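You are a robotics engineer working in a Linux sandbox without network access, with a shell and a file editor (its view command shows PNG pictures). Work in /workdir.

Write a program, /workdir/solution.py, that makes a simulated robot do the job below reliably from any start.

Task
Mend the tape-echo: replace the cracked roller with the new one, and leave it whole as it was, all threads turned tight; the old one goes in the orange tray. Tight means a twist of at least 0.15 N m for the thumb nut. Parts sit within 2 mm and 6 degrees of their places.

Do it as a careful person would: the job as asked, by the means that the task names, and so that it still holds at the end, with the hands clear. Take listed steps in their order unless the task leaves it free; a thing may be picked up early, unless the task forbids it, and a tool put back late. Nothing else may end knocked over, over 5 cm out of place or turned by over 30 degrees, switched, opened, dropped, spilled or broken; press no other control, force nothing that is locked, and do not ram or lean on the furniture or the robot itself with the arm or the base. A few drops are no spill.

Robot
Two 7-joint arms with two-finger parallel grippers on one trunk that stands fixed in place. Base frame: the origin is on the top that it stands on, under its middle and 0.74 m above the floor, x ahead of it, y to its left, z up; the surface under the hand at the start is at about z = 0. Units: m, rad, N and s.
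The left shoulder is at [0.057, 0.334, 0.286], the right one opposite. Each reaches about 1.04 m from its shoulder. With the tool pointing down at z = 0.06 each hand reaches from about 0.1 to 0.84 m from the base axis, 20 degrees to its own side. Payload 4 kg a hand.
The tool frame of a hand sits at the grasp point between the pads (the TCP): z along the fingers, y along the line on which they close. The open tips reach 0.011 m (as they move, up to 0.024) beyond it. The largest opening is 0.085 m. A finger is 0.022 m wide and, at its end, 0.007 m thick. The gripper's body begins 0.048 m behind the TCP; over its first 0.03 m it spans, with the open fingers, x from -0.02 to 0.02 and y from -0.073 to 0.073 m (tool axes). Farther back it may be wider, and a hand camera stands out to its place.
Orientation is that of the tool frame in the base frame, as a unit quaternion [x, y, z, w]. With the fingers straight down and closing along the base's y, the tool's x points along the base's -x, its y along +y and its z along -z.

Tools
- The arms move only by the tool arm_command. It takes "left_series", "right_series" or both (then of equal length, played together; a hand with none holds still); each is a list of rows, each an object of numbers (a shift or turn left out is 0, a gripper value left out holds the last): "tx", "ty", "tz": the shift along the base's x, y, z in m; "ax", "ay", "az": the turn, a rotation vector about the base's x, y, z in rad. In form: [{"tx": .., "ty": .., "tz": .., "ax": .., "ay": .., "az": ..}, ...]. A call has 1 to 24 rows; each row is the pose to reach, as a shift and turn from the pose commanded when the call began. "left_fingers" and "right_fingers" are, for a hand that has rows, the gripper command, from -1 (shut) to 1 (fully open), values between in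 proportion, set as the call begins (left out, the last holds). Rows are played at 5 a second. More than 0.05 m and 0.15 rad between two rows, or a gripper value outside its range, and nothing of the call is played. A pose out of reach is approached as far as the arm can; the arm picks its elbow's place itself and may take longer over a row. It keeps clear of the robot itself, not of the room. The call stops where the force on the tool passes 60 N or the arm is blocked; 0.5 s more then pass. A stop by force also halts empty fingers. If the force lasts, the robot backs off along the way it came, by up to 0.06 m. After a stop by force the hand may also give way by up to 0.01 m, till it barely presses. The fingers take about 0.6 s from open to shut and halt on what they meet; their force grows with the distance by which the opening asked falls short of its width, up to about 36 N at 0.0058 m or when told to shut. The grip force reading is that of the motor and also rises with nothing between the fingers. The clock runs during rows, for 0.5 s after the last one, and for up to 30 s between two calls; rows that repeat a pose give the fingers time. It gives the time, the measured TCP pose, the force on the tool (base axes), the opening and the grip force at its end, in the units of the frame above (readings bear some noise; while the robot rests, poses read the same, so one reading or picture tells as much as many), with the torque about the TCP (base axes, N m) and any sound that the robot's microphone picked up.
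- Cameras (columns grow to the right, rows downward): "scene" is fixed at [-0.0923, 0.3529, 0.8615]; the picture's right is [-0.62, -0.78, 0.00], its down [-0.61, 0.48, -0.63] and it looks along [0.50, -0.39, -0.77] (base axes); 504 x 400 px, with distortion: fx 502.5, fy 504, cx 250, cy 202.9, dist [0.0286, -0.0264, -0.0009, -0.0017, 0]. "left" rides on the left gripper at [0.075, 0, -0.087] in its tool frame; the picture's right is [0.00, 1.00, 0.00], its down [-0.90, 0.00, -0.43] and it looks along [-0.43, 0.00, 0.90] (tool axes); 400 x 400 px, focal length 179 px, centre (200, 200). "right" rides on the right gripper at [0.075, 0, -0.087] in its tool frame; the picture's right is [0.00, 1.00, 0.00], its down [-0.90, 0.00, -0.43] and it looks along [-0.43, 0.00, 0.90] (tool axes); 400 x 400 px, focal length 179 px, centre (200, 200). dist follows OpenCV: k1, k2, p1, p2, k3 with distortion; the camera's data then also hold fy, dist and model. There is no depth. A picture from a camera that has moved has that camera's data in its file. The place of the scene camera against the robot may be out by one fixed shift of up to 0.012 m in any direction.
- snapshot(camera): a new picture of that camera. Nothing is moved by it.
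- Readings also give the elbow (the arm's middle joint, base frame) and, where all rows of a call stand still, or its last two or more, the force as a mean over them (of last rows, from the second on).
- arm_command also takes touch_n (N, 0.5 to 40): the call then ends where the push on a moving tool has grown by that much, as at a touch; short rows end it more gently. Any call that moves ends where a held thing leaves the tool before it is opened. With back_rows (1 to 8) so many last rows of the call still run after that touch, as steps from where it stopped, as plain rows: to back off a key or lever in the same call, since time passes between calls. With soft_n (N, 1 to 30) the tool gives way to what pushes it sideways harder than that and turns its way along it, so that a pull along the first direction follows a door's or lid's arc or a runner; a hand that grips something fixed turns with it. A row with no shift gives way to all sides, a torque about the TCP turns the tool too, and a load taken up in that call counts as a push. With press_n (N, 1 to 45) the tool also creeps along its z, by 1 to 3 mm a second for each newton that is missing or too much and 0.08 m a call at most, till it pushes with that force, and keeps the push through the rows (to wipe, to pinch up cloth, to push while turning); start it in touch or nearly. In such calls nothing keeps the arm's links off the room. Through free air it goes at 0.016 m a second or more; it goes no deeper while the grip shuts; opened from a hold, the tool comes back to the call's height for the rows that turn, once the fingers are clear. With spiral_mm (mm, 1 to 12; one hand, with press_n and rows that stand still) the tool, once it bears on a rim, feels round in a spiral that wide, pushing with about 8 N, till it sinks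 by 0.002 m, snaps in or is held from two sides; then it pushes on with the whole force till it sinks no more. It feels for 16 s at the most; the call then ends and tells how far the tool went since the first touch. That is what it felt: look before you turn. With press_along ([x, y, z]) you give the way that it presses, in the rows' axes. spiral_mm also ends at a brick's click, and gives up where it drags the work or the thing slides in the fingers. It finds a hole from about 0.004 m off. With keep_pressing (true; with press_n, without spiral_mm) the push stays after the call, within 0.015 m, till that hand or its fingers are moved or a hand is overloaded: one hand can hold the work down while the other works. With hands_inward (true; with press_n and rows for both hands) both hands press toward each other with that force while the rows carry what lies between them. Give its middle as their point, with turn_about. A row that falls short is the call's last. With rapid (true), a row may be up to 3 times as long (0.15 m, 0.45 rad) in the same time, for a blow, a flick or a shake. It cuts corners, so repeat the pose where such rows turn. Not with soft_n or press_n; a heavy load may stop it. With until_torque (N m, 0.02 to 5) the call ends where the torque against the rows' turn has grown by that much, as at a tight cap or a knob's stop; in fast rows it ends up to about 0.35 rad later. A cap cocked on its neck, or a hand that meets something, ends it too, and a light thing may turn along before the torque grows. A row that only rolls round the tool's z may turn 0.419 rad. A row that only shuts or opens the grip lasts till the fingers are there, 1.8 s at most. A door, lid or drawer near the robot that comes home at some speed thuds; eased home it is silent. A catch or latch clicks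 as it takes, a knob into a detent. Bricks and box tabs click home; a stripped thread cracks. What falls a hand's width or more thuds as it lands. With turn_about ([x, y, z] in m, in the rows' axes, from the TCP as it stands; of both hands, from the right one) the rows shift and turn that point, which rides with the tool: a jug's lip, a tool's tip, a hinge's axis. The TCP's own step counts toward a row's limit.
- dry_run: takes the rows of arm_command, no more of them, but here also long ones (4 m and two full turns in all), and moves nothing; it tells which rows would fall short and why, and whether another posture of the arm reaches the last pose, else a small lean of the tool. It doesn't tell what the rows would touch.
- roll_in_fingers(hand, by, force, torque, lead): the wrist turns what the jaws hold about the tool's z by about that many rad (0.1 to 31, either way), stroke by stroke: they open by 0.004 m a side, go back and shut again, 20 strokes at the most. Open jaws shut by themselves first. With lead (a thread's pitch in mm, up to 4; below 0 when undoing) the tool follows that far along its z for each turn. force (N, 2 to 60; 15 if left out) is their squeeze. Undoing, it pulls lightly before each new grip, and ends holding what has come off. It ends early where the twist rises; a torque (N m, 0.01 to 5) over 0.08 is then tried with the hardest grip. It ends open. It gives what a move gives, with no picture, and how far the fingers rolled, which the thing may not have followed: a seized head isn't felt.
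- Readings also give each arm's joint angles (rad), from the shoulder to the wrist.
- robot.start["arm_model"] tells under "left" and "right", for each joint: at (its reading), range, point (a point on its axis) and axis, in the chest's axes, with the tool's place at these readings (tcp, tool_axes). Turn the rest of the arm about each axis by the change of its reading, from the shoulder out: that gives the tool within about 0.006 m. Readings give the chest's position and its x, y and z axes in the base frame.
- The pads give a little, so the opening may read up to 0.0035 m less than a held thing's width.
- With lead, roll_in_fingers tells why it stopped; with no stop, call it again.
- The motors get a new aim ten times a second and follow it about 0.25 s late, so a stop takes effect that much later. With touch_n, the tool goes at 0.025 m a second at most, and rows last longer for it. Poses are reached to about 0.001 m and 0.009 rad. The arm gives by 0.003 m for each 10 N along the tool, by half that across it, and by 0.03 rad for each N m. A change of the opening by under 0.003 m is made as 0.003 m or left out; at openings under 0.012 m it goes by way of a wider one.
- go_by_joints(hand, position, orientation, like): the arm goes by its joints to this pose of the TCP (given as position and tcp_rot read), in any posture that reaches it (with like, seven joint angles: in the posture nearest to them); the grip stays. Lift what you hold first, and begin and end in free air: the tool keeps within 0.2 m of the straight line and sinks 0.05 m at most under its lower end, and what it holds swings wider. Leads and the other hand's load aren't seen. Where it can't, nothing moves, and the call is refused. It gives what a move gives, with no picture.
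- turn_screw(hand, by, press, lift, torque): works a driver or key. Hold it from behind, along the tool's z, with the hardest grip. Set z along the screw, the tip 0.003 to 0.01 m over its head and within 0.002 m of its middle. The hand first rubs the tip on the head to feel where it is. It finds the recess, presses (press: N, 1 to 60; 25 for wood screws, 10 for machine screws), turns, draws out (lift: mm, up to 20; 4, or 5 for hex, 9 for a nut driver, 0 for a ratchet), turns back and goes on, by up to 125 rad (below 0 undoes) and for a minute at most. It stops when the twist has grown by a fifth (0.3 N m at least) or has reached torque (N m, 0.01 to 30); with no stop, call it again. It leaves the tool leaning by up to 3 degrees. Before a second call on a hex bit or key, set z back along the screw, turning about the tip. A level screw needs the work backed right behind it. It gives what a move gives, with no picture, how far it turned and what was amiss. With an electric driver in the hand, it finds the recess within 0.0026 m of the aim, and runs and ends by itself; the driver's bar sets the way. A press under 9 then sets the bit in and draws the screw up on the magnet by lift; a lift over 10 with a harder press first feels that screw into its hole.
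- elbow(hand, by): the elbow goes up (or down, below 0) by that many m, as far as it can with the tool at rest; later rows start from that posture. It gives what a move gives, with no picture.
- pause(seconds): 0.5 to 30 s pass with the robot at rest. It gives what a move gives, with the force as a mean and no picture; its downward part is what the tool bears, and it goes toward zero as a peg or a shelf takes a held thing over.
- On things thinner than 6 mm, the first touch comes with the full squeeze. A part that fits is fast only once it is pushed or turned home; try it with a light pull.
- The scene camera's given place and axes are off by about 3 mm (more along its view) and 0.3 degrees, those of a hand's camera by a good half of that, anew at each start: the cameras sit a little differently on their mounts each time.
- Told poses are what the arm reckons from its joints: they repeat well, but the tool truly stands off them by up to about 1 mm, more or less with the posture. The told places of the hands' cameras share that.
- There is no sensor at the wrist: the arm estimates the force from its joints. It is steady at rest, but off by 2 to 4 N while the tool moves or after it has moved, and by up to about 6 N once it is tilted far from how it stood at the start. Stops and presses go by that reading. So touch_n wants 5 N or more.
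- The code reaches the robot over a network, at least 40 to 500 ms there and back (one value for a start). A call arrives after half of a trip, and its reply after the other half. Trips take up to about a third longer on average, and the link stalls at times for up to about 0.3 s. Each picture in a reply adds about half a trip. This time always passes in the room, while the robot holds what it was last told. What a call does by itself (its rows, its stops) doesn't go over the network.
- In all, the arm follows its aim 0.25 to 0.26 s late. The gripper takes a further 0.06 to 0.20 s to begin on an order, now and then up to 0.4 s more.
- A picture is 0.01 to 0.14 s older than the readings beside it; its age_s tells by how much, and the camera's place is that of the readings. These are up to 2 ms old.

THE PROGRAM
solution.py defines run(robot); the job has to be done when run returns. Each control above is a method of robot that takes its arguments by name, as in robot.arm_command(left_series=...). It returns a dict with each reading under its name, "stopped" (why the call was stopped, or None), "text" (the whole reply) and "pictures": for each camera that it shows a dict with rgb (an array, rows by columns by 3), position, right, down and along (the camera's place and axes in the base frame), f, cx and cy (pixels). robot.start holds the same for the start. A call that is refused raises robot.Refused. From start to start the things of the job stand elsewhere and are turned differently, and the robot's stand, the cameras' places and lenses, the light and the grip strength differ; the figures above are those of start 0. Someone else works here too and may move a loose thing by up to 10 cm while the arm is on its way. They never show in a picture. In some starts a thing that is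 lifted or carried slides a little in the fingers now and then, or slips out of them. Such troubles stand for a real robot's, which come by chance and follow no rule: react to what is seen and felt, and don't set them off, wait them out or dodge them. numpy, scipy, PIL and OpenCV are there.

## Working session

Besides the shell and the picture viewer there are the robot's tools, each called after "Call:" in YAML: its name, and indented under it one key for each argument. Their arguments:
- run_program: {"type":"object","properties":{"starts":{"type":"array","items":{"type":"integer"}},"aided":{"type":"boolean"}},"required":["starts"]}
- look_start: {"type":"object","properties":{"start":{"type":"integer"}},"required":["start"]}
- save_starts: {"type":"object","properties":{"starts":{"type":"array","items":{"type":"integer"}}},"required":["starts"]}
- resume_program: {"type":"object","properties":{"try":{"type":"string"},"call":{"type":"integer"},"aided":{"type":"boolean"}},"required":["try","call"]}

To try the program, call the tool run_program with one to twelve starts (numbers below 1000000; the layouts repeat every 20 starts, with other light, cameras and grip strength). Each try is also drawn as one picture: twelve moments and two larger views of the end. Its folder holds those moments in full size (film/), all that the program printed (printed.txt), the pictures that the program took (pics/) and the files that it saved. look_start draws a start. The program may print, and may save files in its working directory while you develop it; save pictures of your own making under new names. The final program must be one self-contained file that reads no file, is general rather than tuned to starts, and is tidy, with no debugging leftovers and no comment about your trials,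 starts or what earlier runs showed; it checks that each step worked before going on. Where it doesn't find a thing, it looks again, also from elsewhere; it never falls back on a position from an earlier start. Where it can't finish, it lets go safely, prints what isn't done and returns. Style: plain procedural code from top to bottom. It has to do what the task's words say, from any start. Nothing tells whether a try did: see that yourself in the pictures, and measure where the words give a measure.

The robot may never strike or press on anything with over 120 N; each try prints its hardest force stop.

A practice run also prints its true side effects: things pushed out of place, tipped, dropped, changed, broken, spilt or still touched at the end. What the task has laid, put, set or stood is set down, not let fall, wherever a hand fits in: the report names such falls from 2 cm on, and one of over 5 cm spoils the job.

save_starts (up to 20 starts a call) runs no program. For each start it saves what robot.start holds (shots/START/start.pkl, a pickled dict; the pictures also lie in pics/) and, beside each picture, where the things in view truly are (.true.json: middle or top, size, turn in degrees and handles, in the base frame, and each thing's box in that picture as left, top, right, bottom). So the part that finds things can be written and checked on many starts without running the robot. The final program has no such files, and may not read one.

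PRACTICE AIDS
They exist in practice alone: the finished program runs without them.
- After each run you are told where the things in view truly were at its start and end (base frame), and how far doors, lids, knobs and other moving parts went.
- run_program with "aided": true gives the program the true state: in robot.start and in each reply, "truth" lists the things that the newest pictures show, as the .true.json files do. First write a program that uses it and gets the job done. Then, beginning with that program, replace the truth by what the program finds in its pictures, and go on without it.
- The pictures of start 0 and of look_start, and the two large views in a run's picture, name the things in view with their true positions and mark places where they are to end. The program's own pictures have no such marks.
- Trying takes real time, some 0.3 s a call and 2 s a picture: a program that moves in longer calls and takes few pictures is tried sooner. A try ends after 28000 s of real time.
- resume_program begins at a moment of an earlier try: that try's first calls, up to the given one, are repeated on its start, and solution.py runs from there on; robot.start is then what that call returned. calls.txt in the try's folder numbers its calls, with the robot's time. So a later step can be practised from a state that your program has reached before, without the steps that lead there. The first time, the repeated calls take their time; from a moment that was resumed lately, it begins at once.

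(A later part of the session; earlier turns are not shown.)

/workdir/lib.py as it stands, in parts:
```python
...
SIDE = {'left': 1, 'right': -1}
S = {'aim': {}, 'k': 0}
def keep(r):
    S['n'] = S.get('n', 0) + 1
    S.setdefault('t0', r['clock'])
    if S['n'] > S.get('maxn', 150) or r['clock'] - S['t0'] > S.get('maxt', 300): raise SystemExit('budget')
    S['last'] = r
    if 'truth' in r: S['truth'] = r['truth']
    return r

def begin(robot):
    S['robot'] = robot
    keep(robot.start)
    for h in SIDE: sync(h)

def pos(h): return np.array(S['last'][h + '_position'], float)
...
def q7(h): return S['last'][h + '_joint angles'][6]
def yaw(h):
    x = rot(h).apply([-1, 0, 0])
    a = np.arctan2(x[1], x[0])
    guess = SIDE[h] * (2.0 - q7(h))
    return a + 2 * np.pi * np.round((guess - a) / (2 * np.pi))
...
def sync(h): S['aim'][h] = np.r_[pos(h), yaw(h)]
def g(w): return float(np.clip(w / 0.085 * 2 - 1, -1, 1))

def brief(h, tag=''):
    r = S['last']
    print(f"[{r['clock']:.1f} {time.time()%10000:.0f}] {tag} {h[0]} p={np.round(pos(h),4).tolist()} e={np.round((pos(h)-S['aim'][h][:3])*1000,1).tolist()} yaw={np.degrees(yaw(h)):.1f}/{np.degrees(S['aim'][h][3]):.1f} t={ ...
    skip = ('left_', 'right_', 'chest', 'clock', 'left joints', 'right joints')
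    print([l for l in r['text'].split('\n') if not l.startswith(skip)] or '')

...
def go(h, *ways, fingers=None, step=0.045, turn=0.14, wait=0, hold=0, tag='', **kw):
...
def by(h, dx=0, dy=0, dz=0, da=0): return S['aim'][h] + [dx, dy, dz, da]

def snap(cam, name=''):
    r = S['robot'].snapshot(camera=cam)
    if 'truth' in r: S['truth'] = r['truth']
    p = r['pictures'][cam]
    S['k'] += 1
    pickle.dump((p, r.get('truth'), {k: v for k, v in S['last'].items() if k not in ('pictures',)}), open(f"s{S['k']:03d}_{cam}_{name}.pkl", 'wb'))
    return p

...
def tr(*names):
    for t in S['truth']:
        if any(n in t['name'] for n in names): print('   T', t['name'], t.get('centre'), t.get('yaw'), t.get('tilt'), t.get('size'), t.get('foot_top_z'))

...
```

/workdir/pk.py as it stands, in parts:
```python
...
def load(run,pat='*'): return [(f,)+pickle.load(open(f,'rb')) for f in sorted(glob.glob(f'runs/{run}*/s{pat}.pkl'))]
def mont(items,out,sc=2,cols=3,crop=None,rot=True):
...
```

Call:
resume_program:
  try: "008_start0"
  call: 148
  aided: true

```text
start 0: the program ran to its end; ended at 328 s after 54 calls; force stops 0; side effects: none; picture: runs/009_start0/film.png
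truly, at the start (base frame, m): new roller middle [0.368, 0.181, 0.015], turned -14.0 degrees; head cover middle [0.263, 0.02, 0.079], turned -90.0 degrees; thumb nut middle [0.263, 0.102, 0.105], turned -90.0 degrees; thumb nut middle [0.263, -0.062, 0.105], turned -90.0 degrees; orange tray top [0.37, -0.205, 0.013], turned -90.0 degrees; leaflet middle [0.554, -0.048, 0.133], turned -88.0 degrees; echo blend knob middle [0.334, -0.05, 0.067], turned to 0.0 degrees (shut -135.0, open 135.0); scrap tray middle [0.37, -0.205, 0.021], turned -90.0 degrees; echo speed knob middle [0.334, 0.02, 0.067], turned to 0.0 degrees (shut -135.0, open 135.0); echo repeats knob middle [0.334, 0.09, 0.067], turned to 0.0 degrees (shut -135.0, open 135.0); tape echo middle [0.275, 0.02, 0.06], turned -90.0 degrees; green parts board middle [0.285, 0.02, 0.005], turned -90.0 degrees; drum key middle [0.779, 0.349, 0.066], turned -70.0 degrees; drum tension gauge middle [0.81, 0.21, 0.112], turned -90.0 degrees
truly, at the end (base frame, m): head cover middle [0.263, 0.021, 0.079], turned -90.0 degrees; thumb nut middle [0.213, -0.235, 0.016], turned 2.0 degrees; thumb nut middle [0.275, -0.235, 0.016], turned 121.0 degrees; cracked roller middle [0.37, -0.206, 0.019], turned -65.0 degrees; orange tray top [0.37, -0.205, 0.013], turned -90.0 degrees; echo speed knob middle [0.333, 0.02, 0.067], turned to 0.0 degrees (shut -135.0, open 135.0); tape echo middle [0.274, 0.02, 0.06], turned -90.0 degrees; echo repeats knob middle [0.333, 0.09, 0.067], turned to 0.0 degrees (shut -135.0, open 135.0); echo blend knob middle [0.334, -0.05, 0.067], turned to 0.0 degrees (shut -135.0, open 135.0); green parts board middle [0.285, 0.02, 0.005], turned -90.0 degrees; scrap tray middle [0.37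, -0.205, 0.021], turned -90.0 degrees; leaflet middle [0.554, -0.048, 0.133], turned -88.0 degrees
truly, parts that move: echo blend knob turns from -135 (shut) to 135 (open) degrees: 0 at the start, 0 to 0 on the way, 0 at the end; echo speed knob turns from -135 (shut) to 135 (open) degrees: 0 at the start, 0 to 0 on the way, 0 at the end; echo repeats knob turns from -135 (shut) to 135 (open) degrees: 0 at the start, 0 to 0 on the way, 0 at the end
 ff=35.7 
[319.2 3543] carry l p=[0.2632, 0.0209, 0.152] e=[0.7, 0.9, -6.0] yaw=90.0/90.0 t=[-0.2, 0.0] q7=0.251 el=[0.21, 0.25, 0.67] F=[-1.8, -2.4, -2.0] Mz=-0.01 gap=0.056 ff=35.9 
   T head cover [0.263, 0.022, 0.14] -90.0 0 [0.192, 0.056, 0.038] [0.12, 0.159]
[321.6 3547] lower l p=[0.2625, 0.0207, 0.1086] e=[0.0, 0.7, -6.4] yaw=89.9/90.0 t=[-0.2, 0.0] q7=0.182 el=[0.23, 0.23, 0.66] F=[0.3, 0.3, 0.1] Mz=0.19 gap=0.056 ff=36.3 
   T head cover [0.263, 0.022, 0.096] -90.0 0 [0.192, 0.056, 0.038] [0.077, 0.116]
[323.8 3554] seat l p=[0.2633, 0.0197, 0.0913] e=[0.8, -0.3, -2.7] yaw=89.9/90.0 t=[-0.2, 0.0] q7=0.154 el=[0.24, 0.21, 0.65] F=[0.4, 0.4, 2.2] Mz=-0.08 gap=0.056 ff=35.6 ["stopped in row 6 (left hand): the force on the tool changed by as much as was asked; the commanded pose now lies on the row's line, as far along as the tool got"]
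   T head cover [0.263, 0.021, 0.079] -90.0 0 [0.192, 0.056, 0.038] [0.06, 0.098]
[325.8 3559] free l p=[0.2626, 0.0206, 0.1605] e=[0.1, 0.6, 0.5] yaw=89.9/90.0 t=[-0.3, -0.2] q7=0.265 el=[0.2, 0.26, 0.67] F=[-1.4, 0.7, -1.8] Mz=0.02 gap=0.0753 ff=0.1 
   T head cover [0.263, 0.021, 0.079] -90.0 0 [0.192, 0.056, 0.038] [0.06, 0.098]
[327.6 3562]  l p=[0.2631, 0.0201, 0.1606] e=[0.6, 0.1, 0.6] yaw=0.0/0.0 t=[-0.5, 0.0] q7=1.044 el=[0.42, 0.29, 0.49] F=[0.6, 2.2, -0.8] Mz=0.1 gap=0.0753 ff=0.0 
   T new roller [0.256, -0.025, 0.07] -41.0 0 [0.028, 0.028, 0.012] [0.064, 0.076]
   T brass spacer [0.256, -0.025, 0.079] -92.0 0 [0.019, 0.019, 0.006] [0.076, 0.082]
   T head cover [0.263, 0.021, 0.079] -90.0 0 [0.192, 0.056, 0.038] [0.06, 0.098]
   T spindle cap [0.256, -0.025, 0.087] -94.0 0 [0.016, 0.016, 0.01] [0.082, 0.092]
   T thumb nut [0.213, -0.235, 0.016] 2.0 0 [0.024, 0.024, 0.014] [0.009, 0.023]
   T thumb nut [0.275, -0.235, 0.016] 121.0 0 [0.024, 0.024, 0.014] [0.009, 0.023]
   T cracked roller [0.37, -0.206, 0.019] -65.0 0 [0.028, 0.028, 0.012] [0.013, 0.025]
   T orange tray None -90.0 None [0.08, 0.07] None
   T echo speed knob [0.333, 0.02, 0.067] None None None None
   T tape echo [0.274, 0.02, 0.06] -90.0 0 [0.26, 0.17, 0.101] [0.009, 0.11]
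   T echo repeats knob [0.333, 0.09, 0.067] None None None None
   T echo blend knob [0.334, -0.05, 0.067] None None None None
   T green parts board [0.285, 0.02, 0.005] -90.0 0 [0.58, 0.29, 0.009] [0.0, 0.009]
   T scrap tray [0.37, -0.205, 0.021] -90.0 0 [0.09, 0.08, 0.024] [0.009, 0.033]
   T leaflet [0.554, -0.048, 0.133] -88.0 0 [0.42, 0.193, 0.265] [0.0, 0.265]
```

```bash
cd /workdir; head -62 runs/009_start0/printed.txt | cut -c1-260; tail -2 runs/009_start0/calls.txt; python3 -c "
from pk import *
L=load('009_start0')
mont([(l[0].split('/')[-1],l[1]['rgb']) for l in L],'v/a.png',sc=1.6,cols=6,crop=(100,100,300,300))
"
```

```text
[275.7 3462] over new roller l p=[0.3673, 0.18, 0.14] e=[-0.7, -1.0, 0.0] yaw=0.0/0.0 t=[0.0, -0.1] q7=1.892 el=[0.29, 0.43, 0.62] F=[-1.1, 0.6, 0.3] Mz=0.09 gap=0.0403 ff=0.0 
[276.9 3463] near l p=[0.3667, 0.1801, 0.0644] e=[-1.3, -0.9, 0.4] yaw=0.0/0.0 t=[0.0, 0.0] q7=1.717 el=[0.34, 0.4, 0.59] F=[0.1, 1.8, -2.4] Mz=0.23 gap=0.0403 ff=0.0 
[278.0 3465] down l p=[0.3681, 0.1804, 0.0418] e=[0.1, -0.6, 7.8] yaw=-0.2/0.0 t=[-0.9, -0.2] q7=1.665 el=[0.35, 0.4, 0.58] F=[-3.9, 6.8, 21.6] Mz=0.02 gap=0.0403 ff=0.6 
[279.4 3468] grip l p=[0.3676, 0.1796, 0.0386] e=[-0.4, -1.4, 4.6] yaw=-0.2/0.0 t=[-0.3, -0.1] q7=1.651 el=[0.35, 0.39, 0.58] F=[-3.9, 4.0, 11.9] Mz=0.15 gap=0.0272 ff=35.8 
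   T new roller [0.368, 0.18, 0.015] -15.0 1 [0.028, 0.028, 0.012] [0.009, 0.021]
[282.8 3473] carry l p=[0.2555, -0.025, 0.1205] e=[-0.5, 0.0, 0.5] yaw=-25.0/-25.0 t=[-0.3, 0.1] q7=1.719 el=[0.34, 0.24, 0.59] F=[-1.5, 1.4, 1.2] Mz=-0.1 gap=0.0272 ff=35.8 
   T new roller [0.256, -0.025, 0.097] -39.0 1 [0.028, 0.028, 0.012] [0.091, 0.103]
[284.1 3476] insert l p=[0.2553, -0.0252, 0.1152] e=[-0.7, -0.2, 29.2] yaw=-25.0/-25.0 t=[-0.3, 0.1] q7=1.71 el=[0.34, 0.23, 0.59] F=[-1.8, 2.0, 0.8] Mz=-0.02 gap=0.0272 ff=35.4 ["stopped in row 3 (left hand): the force on the tool changed by as much as was as
   T new roller [0.256, -0.025, 0.092] -39.0 1 [0.028, 0.028, 0.012] [0.086, 0.098]
[285.8 3479] free l p=[0.2565, -0.0243, 0.1407] e=[0.5, 0.7, 0.7] yaw=-25.0/-25.0 t=[-0.4, -0.0] q7=1.754 el=[0.33, 0.25, 0.6] F=[0.0, 1.7, -1.4] Mz=0.01 gap=0.04 ff=0.0 
   T new roller [0.256, -0.025, 0.07] -41.0 0 [0.028, 0.028, 0.012] [0.064, 0.076]
[287.4 3481] over spacer l p=[0.2154, 0.0713, 0.1406] e=[0.7, 0.7, 0.6] yaw=0.1/0.0 t=[0.0, -0.3] q7=1.389 el=[0.26, 0.3, 0.65] F=[1.6, -0.8, 0.0] Mz=0.0 gap=0.0344 ff=0.0 
[288.3 3482] near l p=[0.2156, 0.071, 0.1142] e=[0.9, 0.4, 0.7] yaw=0.1/0.0 t=[0.1, -0.2] q7=1.318 el=[0.27, 0.29, 0.65] F=[-0.2, 0.8, 0.2] Mz=0.0 gap=0.0344 ff=0.1 
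[289.4 3483] down l p=[0.2149, 0.0703, 0.084] e=[0.2, -0.3, 0.5] yaw=0.1/0.0 t=[0.1, -0.2] q7=1.22 el=[0.29, 0.26, 0.63] F=[-0.6, 0.7, 0.8] Mz=-0.1 gap=0.0344 ff=0.0 
[291.4 3485] grip l p=[0.2149, 0.0704, 0.0841] e=[0.2, -0.2, 0.6] yaw=0.1/0.0 t=[0.1, -0.2] q7=1.22 el=[0.29, 0.26, 0.63] F=[-0.4, 0.7, 0.8] Mz=-0.1 gap=0.0176 ff=36.0 
   T brass spacer [0.215, 0.071, 0.062] -66.0 0 [0.019, 0.019, 0.006] [0.059, 0.065]
[293.4 3488] carry l p=[0.2564, -0.0248, 0.1206] e=[0.4, 0.2, 0.6] yaw=-25.0/-25.0 t=[-0.0, -0.2] q7=1.73 el=[0.33, 0.23, 0.59] F=[-1.7, 0.7, -0.8] Mz=-0.04 gap=0.0176 ff=36.0 
   T brass spacer [0.256, -0.025, 0.098] -92.0 0 [0.019, 0.019, 0.006] [0.096, 0.101]
[295.5 3495] insert l p=[0.256, -0.025, 0.101] e=[0.0, 0.0, 3.5] yaw=-25.0/-25.0 t=[-0.0, -0.2] q7=1.696 el=[0.34, 0.22, 0.58] F=[-0.4, 0.7, -0.3] Mz=0.19 gap=0.0176 ff=35.8 ["stopped in row 6 (left hand): the force on the tool changed by as much as was asked;
   T brass spacer [0.256, -0.025, 0.079] -92.0 0 [0.019, 0.019, 0.006] [0.076, 0.082]
[297.2 3499] free l p=[0.257, -0.0244, 0.1401] e=[1.0, 0.6, 0.1] yaw=-25.0/-25.0 t=[-0.2, -0.2] q7=1.763 el=[0.33, 0.24, 0.6] F=[0.1, 1.9, 0.1] Mz=0.18 gap=0.0336 ff=0.1 
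   T brass spacer [0.256, -0.025, 0.079] -92.0 0 [0.019, 0.019, 0.006] [0.076, 0.082]
[298.7 3501] over cap l p=[0.2143, 0.0259, 0.1397] e=[0.1, 0.4, -0.3] yaw=0.3/0.0 t=[0.0, -0.1] q7=1.342 el=[0.27, 0.27, 0.64] F=[2.2, 1.9, -2.9] Mz=-0.15 gap=0.0336 ff=0.0 
[299.6 3503] near l p=[0.2146, 0.0257, 0.1139] e=[0.4, 0.2, -0.1] yaw=0.1/0.0 t=[0.1, 0.0] q7=1.29 el=[0.28, 0.25, 0.63] F=[-0.3, 2.2, -0.1] Mz=0.09 gap=0.0336 ff=0.1 
[300.6 3505] down l p=[0.2141, 0.0255, 0.0831] e=[-0.1, 0.0, -0.9] yaw=0.1/0.0 t=[0.1, 0.0] q7=1.215 el=[0.3, 0.23, 0.62] F=[-1.5, 1.7, 0.0] Mz=-0.15 gap=0.0336 ff=0.0 
[302.2 3507] grip l p=[0.2141, 0.0256, 0.0833] e=[-0.1, 0.1, -0.7] yaw=0.1/0.0 t=[0.1, 0.0] q7=1.215 el=[0.29, 0.23, 0.62] F=[-1.7, 1.7, -0.1] Mz=-0.15 gap=0.0151 ff=36.1 
   T spindle cap [0.214, 0.026, 0.064] -68.0 0 [0.016, 0.016, 0.01] [0.059, 0.069]
[304.2 3510] carry l p=[0.2566, -0.0257, 0.1196] e=[0.6, -0.7, -0.4] yaw=-25.1/-25.0 t=[-0.0, -0.1] q7=1.738 el=[0.33, 0.23, 0.59] F=[-0.1, 0.6, 0.7] Mz=0.03 gap=0.0151 ff=35.8 
   T spindle cap [0.257, -0.025, 0.1] -94.0 0 [0.016, 0.016, 0.01] [0.095, 0.105]
[305.8 3514] insert l p=[0.2561, -0.0252, 0.1104] e=[0.1, -0.2, 6.4] yaw=-25.1/-25.0 t=[-0.1, 0.0] q7=1.724 el=[0.34, 0.23, 0.59] F=[-0.4, 0.3, 0.5] Mz=0.07 gap=0.0151 ff=35.5 ["stopped in row 4 (left hand): the force on the tool changed by as much as was aske
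   T spindle cap [0.256, -0.025, 0.091] -94.0 0 [0.016, 0.016, 0.01] [0.086, 0.096]
[307.7 3519] press l p=[0.2558, -0.0253, 0.1055] e=[-0.3, -0.1, -4.9] yaw=-25.0/-25.1 t=[-0.1, -0.1] q7=1.714 el=[0.33, 0.23, 0.59] F=[-2.7, 3.2, 14.4] Mz=0.18 gap=0.0151 ff=35.4 ['heard: snap']
   T spindle cap [0.256, -0.025, 0.087] -94.0 0 [0.016, 0.016, 0.01] [0.082, 0.092]
[309.8 3524] free l p=[0.2565, -0.0249, 0.1341] e=[0.5, 0.1, -5.9] yaw=-25.0/-25.0 t=[-0.1, -0.1] q7=1.763 el=[0.33, 0.24, 0.6] F=[1.0, 0.7, -0.3] Mz=0.2 gap=0.0344 ff=0.0 
   T spindle cap [0.256, -0.025, 0.087] -94.0 0 [0.016, 0.016, 0.01] [0.082, 0.092]
[311.2 3526]  l p=[0.2257, -0.1592, 0.1333] e=[0.7, 0.8, -6.7] yaw=-0.1/0.0 t=[0.2, 0.1] q7=1.353 el=[0.3, 0.12, 0.56] F=[-0.7, 0.8, -1.6] Mz=0.08 gap=0.0748 ff=0.1 
[312.5 3528] down l p=[0.225, -0.1619, 0.0427] e=[0.0, -1.9, -4.9] yaw=-0.3/0.0 t=[0.0, 0.1] q7=1.278 el=[0.31, 0.09, 0.53] F=[-0.9, -3.3, 3.2] Mz=0.21 gap=0.0745 ff=0.0 
[314.6 3533] grip l p=[0.2255, -0.1593, 0.0417] e=[0.5, 0.7, -5.9] yaw=0.0/0.0 t=[0.1, 0.0] q7=1.269 el=[0.31, 0.09, 0.53] F=[-1.9, 1.5, 0.5] Mz=0.01 gap=0.056 ff=35.3 
   T head cover [0.226, -0.159, 0.029] -180.0 0 [0.192, 0.056, 0.038] [0.01, 0.049]
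[315.9 3536] lift l p=[0.2257, -0.1595, 0.1521] e=[0.7, 0.5, -5.9] yaw=0.0/0.0 t=[0.1, 0.0] q7=1.363 el=[0.29, 0.13, 0.57] F=[-0.6, 1.7, -1.4] Mz=0.2 gap=0.056 ff=35.7 
[319.2 3543] carry l p=[0.2632, 0.0209, 0.152] e=[0.7, 0.9, -6.0] yaw=90.0/90.0 t=[-0.2, 0.0] q7=0.251 el=[0.21, 0.25, 0.67] F=[-1.8, -2.4, -2.0] Mz=-0.01 gap=0.056 ff=35.9 
   T head cover [0.263, 0.022, 0.14] -90.0 0 [0.192, 0.056, 0.038] [0.12, 0.159]
[321.6 3547] lower l p=[0.2625, 0.0207, 0.1086] e=[0.0, 0.7, -6.4] yaw=89.9/90.0 t=[-0.2, 0.0] q7=0.182 el=[0.23, 0.23, 0.66] F=[0.3, 0.3, 0.1] Mz=0.19 gap=0.056 ff=36.3 
   T head cover [0.263, 0.022, 0.096] -90.0 0 [0.192, 0.056, 0.038] [0.077, 0.116]
[323.8 3554] seat l p=[0.2633, 0.0197, 0.0913] e=[0.8, -0.3, -2.7] yaw=89.9/90.0 t=[-0.2, 0.0] q7=0.154 el=[0.24, 0.21, 0.65] F=[0.4, 0.4, 2.2] Mz=-0.08 gap=0.056 ff=35.6 ["stopped in row 6 (left hand): the force on the tool changed by as much as was asked; th
   T head cover [0.263, 0.021, 0.079] -90.0 0 [0.192, 0.056, 0.038] [0.06, 0.098]
[325.8 3559] free l p=[0.2626, 0.0206, 0.1605] e=[0.1, 0.6, 0.5] yaw=89.9/90.0 t=[-0.3, -0.2] q7=0.265 el=[0.2, 0.26, 0.67] F=[-1.4, 0.7, -1.8] Mz=0.02 gap=0.0753 ff=0.1 
   T head cover [0.263, 0.021, 0.079] -90.0 0 [0.192, 0.056, 0.038] [0.06, 0.098]
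[327.6 3562]  l p=[0.2631, 0.0201, 0.1606] e=[0.6, 0.1, 0.6] yaw=0.0/0.0 t=[-0.5, 0.0] q7=1.044 el=[0.42, 0.29, 0.49] F=[0.6, 2.2, -0.8] Mz=0.1 gap=0.0753 ff=0.0 
   T new roller [0.256, -0.025, 0.07] -41.0 0 [0.028, 0.028, 0.012] [0.064, 0.076]
   T brass spacer [0.256, -0.025, 0.079] -92.0 0 [0.019, 0.019, 0.006] [0.076, 0.082]
   T head cover [0.263, 0.021, 0.079] -90.0 0 [0.192, 0.056, 0.038] [0.06, 0.098]
   T spindle cap [0.256, -0.025, 0.087] -94.0 0 [0.016, 0.016, 0.01] [0.082, 0.092]
   T thumb nut [0.213, -0.235, 0.016] 2.0 0 [0.024, 0.024, 0.014] [0.009, 0.023]
   T thumb nut [0.275, -0.235, 0.016] 121.0 0 [0.024, 0.024, 0.014] [0.009, 0.023]
   T cracked roller [0.37, -0.206, 0.019] -65.0 0 [0.028, 0.028, 0.012] [0.013, 0.025]
   T orange tray None -90.0 None [0.08, 0.07] None
   T echo speed knob [0.333, 0.02, 0.067] None None None None
   T tape echo [0.274, 0.02, 0.06] -90.0 0 [0.26, 0.17, 0.101] [0.009, 0.11]
   T echo repeats knob [0.333, 0.09, 0.067] None None None None
   T echo blend knob [0.334, -0.05, 0.067] None None None None
   T green parts board [0.285, 0.02, 0.005] -90.0 0 [0.58, 0.29, 0.009] [0.0, 0.009]
201 327.6 s arm_command
202 327.6 s snapshot
```

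View /workdir/v/a.png

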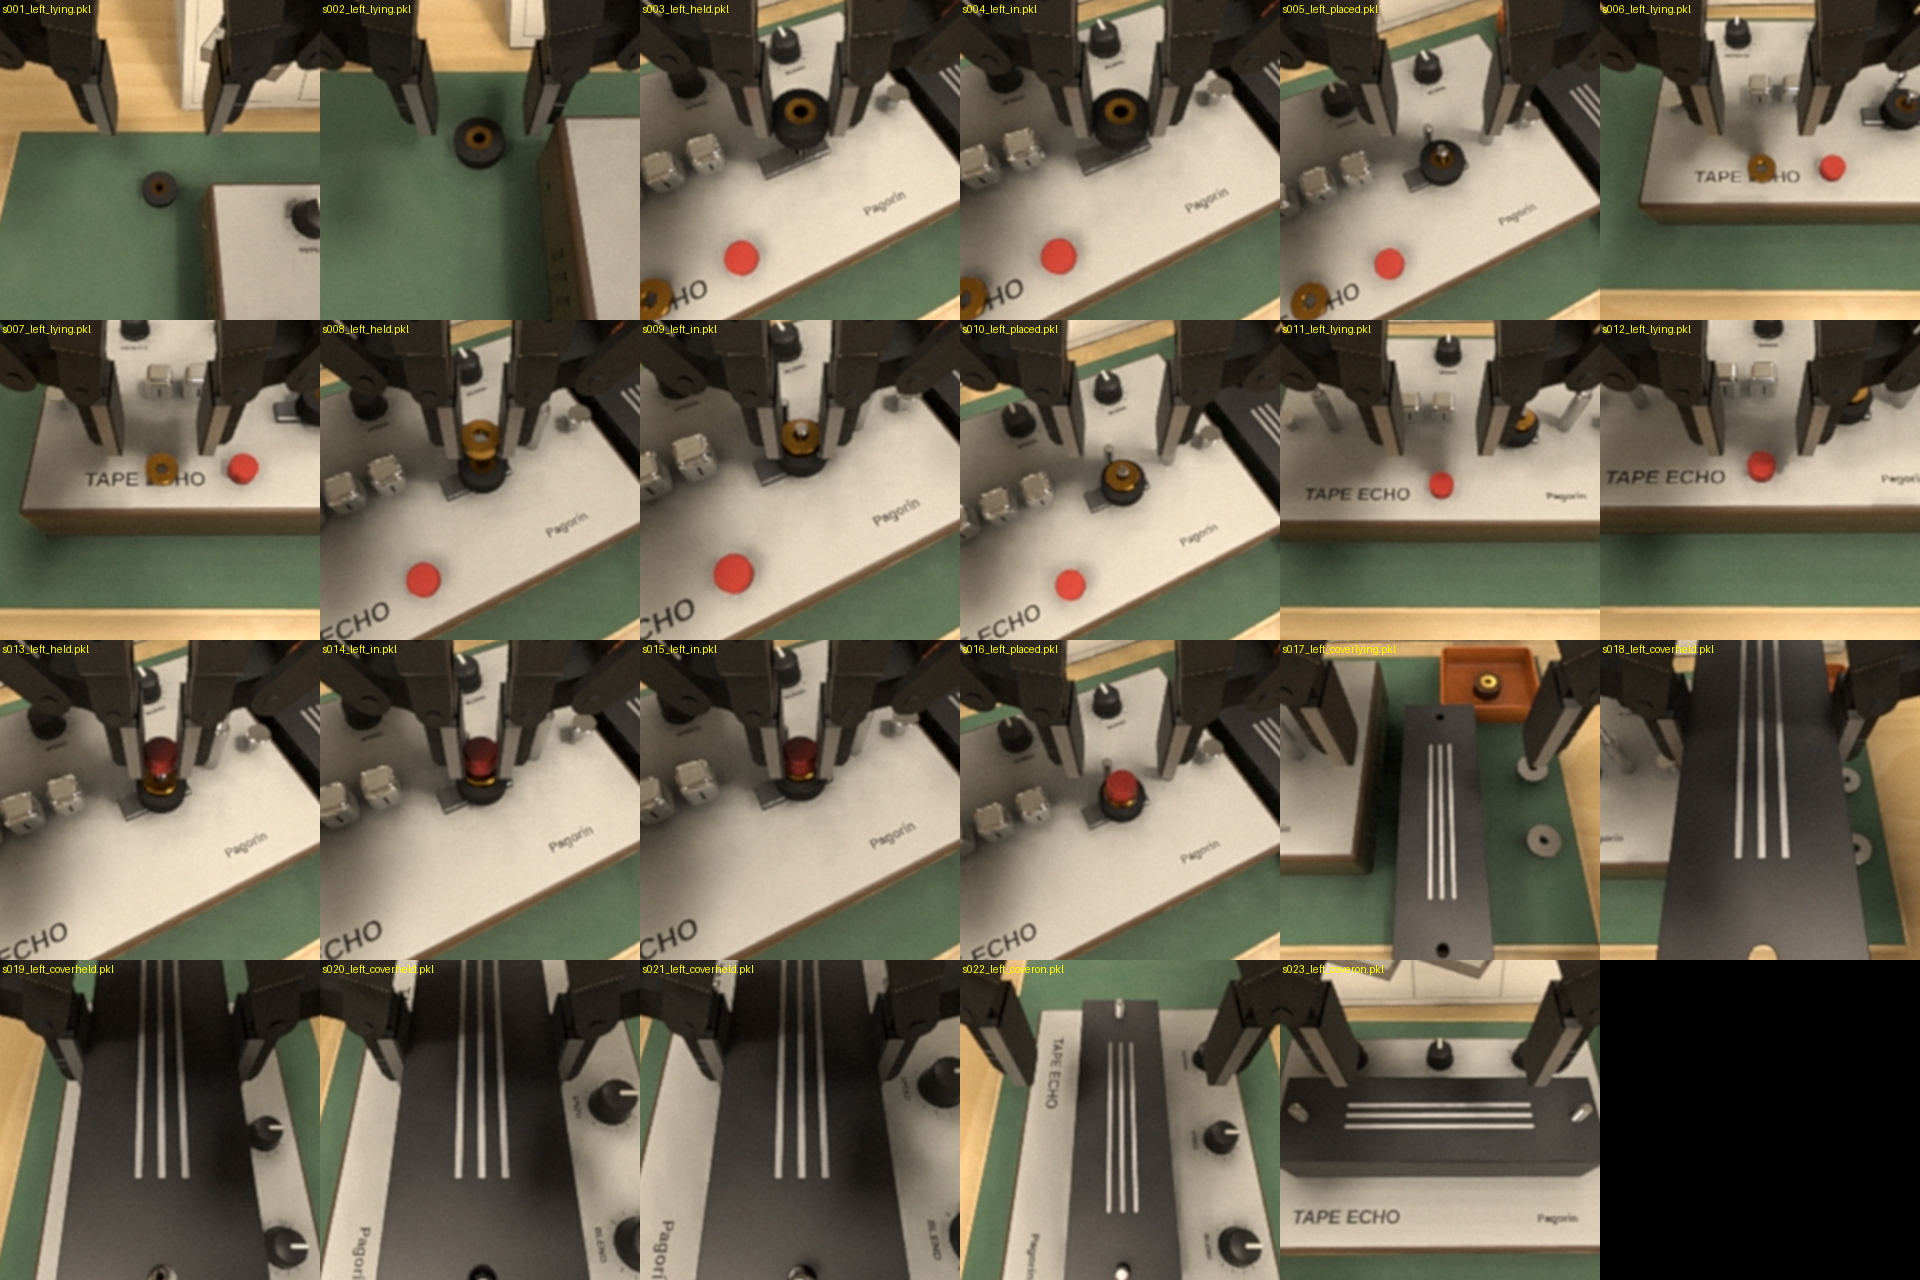

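```bash
cd /workdir; cat > e8.py <<'EOF'
def fine(h, p, a):
    go(h, [*p, a], tag='fine')
def do_nut(h, p, n, mode):
    s = SIDE[h]
    go(h, [*p, 0.15, 0], fingers=g(0.04), tag='over'); 
    go(h, [*p, 0.035, 0], tag='down')
    go(h, by(h), fingers=-1, hold=2, tag='grip'); tr('nut')
    go(h, [*p, 0.15, 0], [*n, 0.15, 0], tag='carry'); snap(h, 'held')
    y0 = yaw(h) + s * q7(h)
    lo, hi = y0 - 2.8, y0 + 2.8
    go(h, [*n, 0.15, hi], rapid=True, tag='wind')
    go(h, [*n, 0.14, hi], tag='near'); snap(h, 'held'); tr('nut')
    go(h, [*n, 0.12, hi], step=0.004, touch_n=5, tag='touch'); snap(h, 'touch'); tr('nut')
    z = pos(h)[2] - 0.0015
    for k in range(8):
        z -= 0.0009
        kw = {}
        if k >= 4 and mode == 'roll': break
        if k >= 3: kw = dict(until_torque=0.35)
        if k == 0:
            go(h, [*n, z + 0.0009, hi], tag='lean')
        r = go(h, [*n, z, lo], fingers=-1, wait=2 if k else 0, turn=0.41, tag='do', **kw); snap(h, 'turn'); tr('nut')
        if r['stopped']:
            go(h, by(h), hold=2, tag='rest')
            break
        if k == 0:
            go(h, [*n, z + 0.005, lo], hold=1, tag='pull'); snap(h, 'pull'); tr('nut')
            if S['aim'][h][2] - pos(h)[2] < 0.0015: print('NOT ON'); return False
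            go(h, [*n, z, lo], tag='unpull')
            z += 0.001
        go(h, [*n, z, hi], fingers=g(0.034), wait=2, turn=0.41, tag='back')
    if mode == 'roll':
        r = keep(S['robot'].roll_in_fingers(hand=h, by=20, torque=0.25, lead=1)); sync(h); brief(h, 'roll'); snap(h, 'turn'); tr('nut')
    go(h, by(h), fingers=g(0.04), hold=2)
    go(h, by(h, dz=0.035)); snap(h, 'done'); tr('nut')
    sync(h)
    go(h, [*n, 0.16, 0], rapid=True)
    return True
def run(robot):
    begin(robot); S['maxn'] = 160; S['maxt'] = 400
    h = 'left'; s = 1
    ex, ey = 0.2745, 0.02
    if do_nut(h, (0.213, -0.235), (ex - 0.012, ey + 0.082), 'own'):
        do_nut(h, (0.275, -0.235), (ex - 0.012, ey - 0.082), 'roll')
EOF
cat lib.py e8.py > solution.py; python3 mock.py 0 | tail -1 | cut -c1-200
```

```text
calls 10 clock 20.8
```

Call:
resume_program:
  try: "009_start0"
  call: 202
  aided: true

```text
start 0: the program ran to its end; ended at 444 s after 54 calls; force stops 0; side effects: echo nut1 is still touched; picture: runs/010_start0/film.png
truly, at the start (base frame, m): new roller middle [0.368, 0.181, 0.015], turned -14.0 degrees; head cover middle [0.263, 0.02, 0.079], turned -90.0 degrees; thumb nut middle [0.263, 0.102, 0.105], turned -90.0 degrees; thumb nut middle [0.263, -0.062, 0.105], turned -90.0 degrees; orange tray top [0.37, -0.205, 0.013], turned -90.0 degrees; leaflet middle [0.554, -0.048, 0.133], turned -88.0 degrees; echo blend knob middle [0.334, -0.05, 0.067], turned to 0.0 degrees (shut -135.0, open 135.0); scrap tray middle [0.37, -0.205, 0.021], turned -90.0 degrees; echo speed knob middle [0.334, 0.02, 0.067], turned to 0.0 degrees (shut -135.0, open 135.0); echo repeats knob middle [0.334, 0.09, 0.067], turned to 0.0 degrees (shut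 -135.0, open 135.0); tape echo middle [0.275, 0.02, 0.06], turned -90.0 degrees; green parts board middle [0.285, 0.02, 0.005], turned -90.0 degrees; drum key middle [0.779, 0.349, 0.066], turned -70.0 degrees; drum tension gauge middle [0.81, 0.21, 0.112], turned -90.0 degrees
truly, at the end (base frame, m): head cover middle [0.264, 0.021, 0.079], turned -90.0 degrees; thumb nut middle [0.263, 0.102, 0.105], turned -169.0 degrees; thumb nut middle [0.263, -0.061, 0.118], turned 53.0 degrees; cracked roller middle [0.37, -0.205, 0.019], turned -65.0 degrees; orange tray top [0.37, -0.205, 0.013], turned -90.0 degrees; echo blend knob middle [0.334, -0.05, 0.067], turned to -0.0 degrees (shut -135.0, open 135.0); echo speed knob middle [0.334, 0.02, 0.067], turned to -0.0 degrees (shut -135.0, open 135.0); tape echo middle [0.275, 0.02, 0.06], turned -90.0 degrees; green parts board middle [0.285, 0.02, 0.005], turned -90.0 degrees; echo repeats knob middle [0.334, 0.09, 0.067], turned to -0.0 degrees (shut -135.0, open 135.0); scrap tray middle [0.37, -0.205, 0.021], turned -90.0 degrees; leaflet middle [0.554, -0.048, 0.133], turned -88.0 degrees
truly, parts that move: echo blend knob turns from -135 (shut) to 135 (open) degrees: 0 at the start, 0 to 0 on the way, -0 at the end; echo speed knob turns from -135 (shut) to 135 (open) degrees: 0 at the start, 0 to 0 on the way, -0 at the end; echo repeats knob turns from -135 (shut) to 135 (open) degrees: 0 at the start, 0 to 0 on the way, -0 at the end
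[0.5, -0.3] q7=1.918 el=[0.19, 0.32, 0.69] F=[-1.6, 3.1, -0.8] Mz=0.06 gap=0.04 ff=0.1 
[424.4 3935] over l p=[0.275, -0.2361, 0.1491] e=[0.0, -1.1, -0.9] yaw=-0.2/0.0 t=[0.6, -0.2] q7=1.625 el=[0.26, 0.06, 0.54] F=[-0.8, 2.3, 0.3] Mz=0.0 gap=0.04 ff=0.1 
[425.7 3936] down l p=[0.2754, -0.2354, 0.0345] e=[0.4, -0.4, -0.5] yaw=-0.2/0.0 t=[0.3, -0.3] q7=1.566 el=[0.28, 0.04, 0.49] F=[0.4, 1.1, 0.2] Mz=0.06 gap=0.04 ff=0.1 
[427.2 3940] grip l p=[0.2757, -0.2352, 0.0343] e=[0.7, -0.2, -0.7] yaw=-0.2/0.0 t=[0.3, -0.3] q7=1.566 el=[0.28, 0.04, 0.49] F=[0.7, 1.3, 0.6] Mz=0.06 gap=0.0241 ff=35.7 
   T thumb nut [0.263, 0.102, 0.105] -169.0 0 [0.024, 0.024, 0.014] [0.098, 0.112]
   T thumb nut [0.275, -0.235, 0.016] 121.0 0 [0.024, 0.024, 0.014] [0.009, 0.023]
[430.0 3945] carry l p=[0.2633, -0.0624, 0.1498] e=[0.8, -0.4, -0.2] yaw=-0.2/0.0 t=[0.3, -0.3] q7=1.609 el=[0.26, 0.2, 0.63] F=[-2.0, -0.2, 0.4] Mz=0.1 gap=0.0241 ff=35.8 
[434.2 3955] wind l p=[0.2623, -0.0635, 0.1497] e=[-0.2, -1.5, -0.3] yaw=251.7/252.4 t=[-0.2, -0.3] q7=-1.513 el=[-0.03, 0.02, 0.56] F=[0.6, 0.4, -0.9] Mz=0.09 gap=0.0241 ff=36.0 
[435.1 3956] near l p=[0.2629, -0.0631, 0.1392] e=[0.4, -1.1, -0.8] yaw=252.3/252.4 t=[-0.2, -0.3] q7=-1.511 el=[-0.02, 0.02, 0.55] F=[-0.8, -0.2, 1.0] Mz=0.08 gap=0.0241 ff=36.1 
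   T thumb nut [0.263, -0.063, 0.121] 13.0 0 [0.024, 0.024, 0.014] [0.114, 0.128]
[436.6 3961] touch l p=[0.2631, -0.0624, 0.134] e=[0.6, -0.4, 14.0] yaw=252.3/252.4 t=[-0.2, -0.3] q7=-1.504 el=[-0.02, 0.01, 0.55] F=[-1.2, 0.7, -1.2] Mz=0.03 gap=0.0241 ff=35.9 ["stopped in row 4 (left hand): the force on the tool changed by as much as was asked; the commanded pose now lies on the row's line, as far along as the tool got"]
   T thumb nut [0.263, -0.062, 0.116] 14.0 0 [0.024, 0.024, 0.014] [0.109, 0.123]
[438.3 3966] lean l p=[0.2626, -0.0619, 0.1324] e=[0.1, 0.1, -0.1] yaw=252.3/252.4 t=[-0.2, -0.3] q7=-1.503 el=[-0.02, 0.01, 0.55] F=[-0.7, 0.2, 0.1] Mz=0.08 gap=0.0241 ff=36.3 
[443.2 3985] do l p=[0.2627, -0.0616, 0.1315] e=[0.2, 0.4, -0.1] yaw=-68.4/-68.5 t=[-0.3, -0.2] q7=2.353 el=[0.39, 0.22, 0.53] F=[0.3, 2.1, 0.1] Mz=0.01 gap=0.0241 ff=36.0 
   T thumb nut [0.263, -0.061, 0.113] 53.0 0 [0.024, 0.024, 0.014] [0.106, 0.12]
[444.3 3989] pull l p=[0.2627, -0.0617, 0.1369] e=[0.2, 0.3, 0.3] yaw=-68.8/-68.5 t=[-0.3, -0.2] q7=2.365 el=[0.38, 0.22, 0.53] F=[0.6, 1.2, -0.6] Mz=0.17 gap=0.0241 ff=35.8 
   T thumb nut [0.263, -0.061, 0.118] 53.0 0 [0.024, 0.024, 0.014] [0.111, 0.126]
NOT ON
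```

```bash
cd /workdir; head -62 runs/010_start0/printed.txt | grep -v "0.275, -0.235" | cut -c1-300; tail -2 runs/010_start0/calls.txt; python3 -c "
from pk import *
L=load('010_start0')
mont([(l[0].split('/')[-1],l[1]['rgb']) for l in L],'v/a.png',sc=2.6,cols=6,crop=(140,120,260,240))
"
```

```text
[329.6 3739] over l p=[0.2123, -0.2347, 0.1495] e=[-0.7, 0.3, -0.5] yaw=0.1/0.0 t=[0.0, -0.2] q7=1.175 el=[0.33, 0.05, 0.45] F=[-0.8, 0.9, 0.3] Mz=-0.11 gap=0.04 ff=0.0 
[330.9 3740] down l p=[0.2127, -0.2345, 0.0344] e=[-0.3, 0.5, -0.6] yaw=0.0/0.0 t=[0.0, -0.2] q7=1.108 el=[0.35, 0.04, 0.38] F=[0.6, 1.5, -0.1] Mz=-0.09 gap=0.04 ff=0.0 
[332.5 3742] grip l p=[0.2127, -0.2354, 0.0343] e=[-0.3, -0.4, -0.7] yaw=0.0/0.0 t=[0.0, -0.1] q7=1.11 el=[0.35, 0.04, 0.38] F=[0.7, 1.6, -0.9] Mz=-0.09 gap=0.0241 ff=35.4 
   T thumb nut [0.213, -0.235, 0.016] 2.0 1 [0.024, 0.024, 0.014] [0.009, 0.023]
[336.0 3748] carry l p=[0.2621, 0.101, 0.1502] e=[-0.4, -1.0, 0.2] yaw=0.0/0.0 t=[0.0, -0.1] q7=1.037 el=[0.42, 0.37, 0.5] F=[-0.7, 0.2, -0.3] Mz=0.02 gap=0.0241 ff=36.2 
[340.1 3757] wind l p=[0.2626, 0.1021, 0.1497] e=[0.1, 0.1, -0.3] yaw=220.1/219.8 t=[-0.2, -0.2] q7=-1.08 el=[0.06, 0.19, 0.68] F=[-0.3, 2.0, -1.7] Mz=0.07 gap=0.0241 ff=35.8 
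[340.9 3758] near l p=[0.2619, 0.1028, 0.1402] e=[-0.6, 0.8, 0.2] yaw=220.1/219.8 t=[-0.1, -0.0] q7=-1.051 el=[0.06, 0.18, 0.68] F=[-0.6, 1.9, -0.3] Mz=0.02 gap=0.0241 ff=35.9 
   T thumb nut [0.261, 0.102, 0.122] -138.0 0 [0.024, 0.024, 0.014] [0.115, 0.129]
[342.6 3762] touch l p=[0.2625, 0.1022, 0.1289] e=[0.0, 0.2, 8.9] yaw=220.1/219.8 t=[-0.1, -0.0] q7=-1.012 el=[0.07, 0.17, 0.68] F=[-1.4, 0.6, 1.4] Mz=0.08 gap=0.0241 ff=35.8 ["stopped in row 5 (left hand): the force on the tool changed by as much as was asked; the commanded pose now lies on the row
   T thumb nut [0.262, 0.102, 0.111] -137.0 0 [0.024, 0.024, 0.014] [0.104, 0.118]
[343.5 3766] lean l p=[0.2625, 0.1022, 0.1289] e=[0.0, 0.2, 1.5] yaw=219.6/219.8 t=[-0.1, -0.0] q7=-1.005 el=[0.07, 0.17, 0.68] F=[-1.5, 0.8, 4.3] Mz=0.12 gap=0.0241 ff=36.4 
[348.1 3780] do l p=[0.2622, 0.1022, 0.1274] e=[-0.3, 0.2, 0.9] yaw=-101.3/-101.0 t=[-0.2, -0.1] q7=2.641 el=[0.46, 0.34, 0.4] F=[-1.4, 2.8, 2.9] Mz=-0.09 gap=0.0241 ff=35.8 
   T thumb nut [0.262, 0.102, 0.11] -98.0 0 [0.024, 0.024, 0.014] [0.103, 0.117]
[349.2 3783] pull l p=[0.2622, 0.1022, 0.1274] e=[-0.3, 0.2, -4.1] yaw=-101.1/-101.0 t=[-0.2, 0.0] q7=2.639 el=[0.46, 0.34, 0.4] F=[0.0, 0.1, -11.7] Mz=-0.1 gap=0.0241 ff=35.8 
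   T thumb nut [0.262, 0.102, 0.11] -98.0 0 [0.024, 0.024, 0.014] [0.103, 0.117]
[350.1 3786] unpull l p=[0.2622, 0.1022, 0.1274] e=[-0.3, 0.2, 0.9] yaw=-101.1/-101.0 t=[-0.2, -0.1] q7=2.639 el=[0.47, 0.34, 0.4] F=[-1.0, 2.5, 2.2] Mz=-0.08 gap=0.0241 ff=36.6 
[355.4 3791] back l p=[0.2619, 0.1012, 0.1279] e=[-0.6, -0.8, 0.4] yaw=219.8/219.8 t=[0.0, -0.4] q7=-0.478 el=[-0.01, 0.05, 0.59] F=[-0.7, 0.9, -1.9] Mz=0.08 gap=0.0344 ff=0.1 
[360.5 3807] do l p=[0.2621, 0.1016, 0.1265] e=[-0.4, -0.4, -0.1] yaw=-101.4/-101.0 t=[-0.2, -0.1] q7=2.637 el=[0.47, 0.34, 0.4] F=[-2.8, 1.7, -1.4] Mz=0.17 gap=0.0232 ff=36.3 
   T thumb nut [0.262, 0.102, 0.109] -57.0 0 [0.024, 0.024, 0.014] [0.102, 0.116]
[365.8 3812] back l p=[0.262, 0.1019, 0.127] e=[-0.5, -0.1, 0.4] yaw=219.7/219.8 t=[0.1, 0.0] q7=-0.48 el=[-0.01, 0.05, 0.59] F=[0.2, 1.8, -1.8] Mz=0.01 gap=0.0339 ff=0.0 
[371.0 3825] do l p=[0.2622, 0.1019, 0.1259] e=[-0.3, -0.1, 0.2] yaw=-101.6/-101.0 t=[-0.3, -0.1] q7=2.641 el=[0.47, 0.34, 0.4] F=[-2.3, 3.2, -0.4] Mz=0.07 gap=0.0235 ff=35.6 
   T thumb nut [0.262, 0.102, 0.108] -21.0 0 [0.024, 0.024, 0.014] [0.101, 0.115]
[376.3 3831] back l p=[0.262, 0.1008, 0.1258] e=[-0.5, -1.2, 0.1] yaw=219.8/219.8 t=[0.0, -0.1] q7=-0.497 el=[-0.0, 0.05, 0.6] F=[-1.8, 0.8, -0.4] Mz=-0.09 gap=0.0344 ff=0.1 
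[383.8 3850] do l p=[0.2622, 0.1013, 0.1248] e=[-0.3, -0.7, 0.0] yaw=-101.2/-101.0 t=[-0.3, -0.1] q7=2.653 el=[0.46, 0.34, 0.41] F=[-0.3, -0.7, -0.6] Mz=-0.03 gap=0.0241 ff=36.4 
   T thumb nut [0.262, 0.102, 0.107] 19.0 0 [0.024, 0.024, 0.014] [0.1, 0.114]
[388.9 3855] back l p=[0.2618, 0.1009, 0.1253] e=[-0.7, -1.1, 0.5] yaw=219.6/219.8 t=[-0.1, -0.3] q7=-0.431 el=[-0.01, 0.03, 0.58] F=[1.6, 1.4, -0.1] Mz=0.18 gap=0.0344 ff=0.1 
[394.2 3869] do l p=[0.2626, 0.1025, 0.1241] e=[0.1, 0.5, 0.2] yaw=-101.2/-101.0 t=[-0.1, -0.2] q7=2.679 el=[0.46, 0.35, 0.43] F=[-0.8, 5.3, -1.6] Mz=0.0 gap=0.0232 ff=35.8 
   T thumb nut [0.263, 0.102, 0.107] 63.0 0 [0.024, 0.024, 0.014] [0.1, 0.114]
[399.5 3876] back l p=[0.262, 0.1012, 0.1236] e=[-0.5, -0.8, -0.3] yaw=219.9/219.8 t=[0.1, -0.1] q7=-0.443 el=[-0.01, 0.03, 0.58] F=[-1.2, 1.8, 0.2] Mz=-0.05 gap=0.0339 ff=0.1 
[405.5 3895] do l p=[0.2626, 0.1017, 0.1229] e=[0.1, -0.3, -0.1] yaw=-101.3/-101.0 t=[-0.1, -0.2] q7=2.663 el=[0.46, 0.35, 0.42] F=[5.6, -0.6, 0.5] Mz=0.09 gap=0.0232 ff=36.0 
   T thumb nut [0.263, 0.102, 0.106] 96.0 0 [0.024, 0.024, 0.014] [0.099, 0.113]
[411.1 3905] back l p=[0.2613, 0.1017, 0.1231] e=[-1.2, -0.3, 0.1] yaw=219.7/219.8 t=[-0.2, -0.3] q7=-0.471 el=[-0.01, 0.05, 0.59] F=[-2.5, 0.5, -0.8] Mz=0.04 gap=0.0339 ff=0.1 
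[416.2 3920] do l p=[0.2622, 0.1033, 0.1222] e=[-0.3, 1.3, 0.1] yaw=-61.6/-101.0 t=[-0.2, -0.4] q7=2.231 el=[0.38, 0.37, 0.56] F=[0.3, -0.7, -0.7] Mz=-0.37 gap=0.0232 ff=35.9 ['stopped in row 16 (left hand): the torque grew by the amount asked; the commanded pose is now the measured one']
   T thumb nut [0.263, 0.102, 0.105] -169.0 0 [0.024, 0.024, 0.014] [0.098, 0.112]
[417.5 3925] rest l p=[0.2622, 0.1034, 0.1222] e=[0.0, 0.1, 0.0] yaw=-61.1/-61.6 t=[-0.3, -0.2] q7=2.224 el=[0.38, 0.37, 0.56] F=[1.4, -2.6, -0.5] Mz=-0.25 gap=0.0232 ff=35.9 
[419.6 3928]  l p=[0.2622, 0.1033, 0.1222] e=[0.0, 0.0, 0.0] yaw=-60.5/-61.6 t=[-0.3, -0.3] q7=2.217 el=[0.38, 0.37, 0.56] F=[-0.9, 1.6, -0.6] Mz=-0.01 gap=0.04 ff=0.0 
[420.4 3929]  l p=[0.2616, 0.1041, 0.1579] e=[-0.6, 0.8, 0.7] yaw=-60.5/-61.6 t=[-0.4, -0.4] q7=2.286 el=[0.36, 0.38, 0.58] F=[-0.4, 1.0, -0.8] Mz=-0.15 gap=0.04 ff=0.1 
   T thumb nut [0.263, 0.102, 0.105] -169.0 0 [0.024, 0.024, 0.014] [0.098, 0.112]
[422.0 3931]  l p=[0.2631, 0.1016, 0.16] e=[0.6, -0.4, 0.0] yaw=-0.2/0.0 t=[0.5, -0.3] q7=1.918 el=[0.19, 0.32, 0.69] F=[-1.6, 3.1, -0.8] Mz=0.06 gap=0.04 ff=0.1 
[424.4 3935] over l p=[0.275, -0.2361, 0.1491] e=[0.0, -1.1, -0.9] yaw=-0.2/0.0 t=[0.6, -0.2] q7=1.625 el=[0.26, 0.06, 0.54] F=[-0.8, 2.3, 0.3] Mz=0.0 gap=0.04 ff=0.1 
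[425.7 3936] down l p=[0.2754, -0.2354, 0.0345] e=[0.4, -0.4, -0.5] yaw=-0.2/0.0 t=[0.3, -0.3] q7=1.566 el=[0.28, 0.04, 0.49] F=[0.4, 1.1, 0.2] Mz=0.06 gap=0.04 ff=0.1 
[427.2 3940] grip l p=[0.2757, -0.2352, 0.0343] e=[0.7, -0.2, -0.7] yaw=-0.2/0.0 t=[0.3, -0.3] q7=1.566 el=[0.28, 0.04, 0.49] F=[0.7, 1.3, 0.6] Mz=0.06 gap=0.0241 ff=35.7 
   T thumb nut [0.263, 0.102, 0.105] -169.0 0 [0.024, 0.024, 0.014] [0.098, 0.112]
[430.0 3945] carry l p=[0.2633, -0.0624, 0.1498] e=[0.8, -0.4, -0.2] yaw=-0.2/0.0 t=[0.3, -0.3] q7=1.609 el=[0.26, 0.2, 0.63] F=[-2.0, -0.2, 0.4] Mz=0.1 gap=0.0241 ff=35.8 
[434.2 3955] wind l p=[0.2623, -0.0635, 0.1497] e=[-0.2, -1.5, -0.3] yaw=251.7/252.4 t=[-0.2, -0.3] q7=-1.513 el=[-0.03, 0.02, 0.56] F=[0.6, 0.4, -0.9] Mz=0.09 gap=0.0241 ff=36.0 
[435.1 3956] near l p=[0.2629, -0.0631, 0.1392] e=[0.4, -1.1, -0.8] yaw=252.3/252.4 t=[-0.2, -0.3] q7=-1.511 el=[-0.02, 0.02, 0.55] F=[-0.8, -0.2, 1.0] Mz=0.08 gap=0.0241 ff=36.1 
   T thumb nut [0.263, -0.063, 0.121] 13.0 0 [0.024, 0.024, 0.014] [0.114, 0.128]
[436.6 3961] touch l p=[0.2631, -0.0624, 0.134] e=[0.6, -0.4, 14.0] yaw=252.3/252.4 t=[-0.2, -0.3] q7=-1.504 el=[-0.02, 0.01, 0.55] F=[-1.2, 0.7, -1.2] Mz=0.03 gap=0.0241 ff=35.9 ["stopped in row 4 (left hand): the force on the tool changed by as much as was asked; the commanded pose now lies on the
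   T thumb nut [0.263, -0.062, 0.116] 14.0 0 [0.024, 0.024, 0.014] [0.109, 0.123]
255 444.3 s arm_command
256 444.4 s snapshot
```

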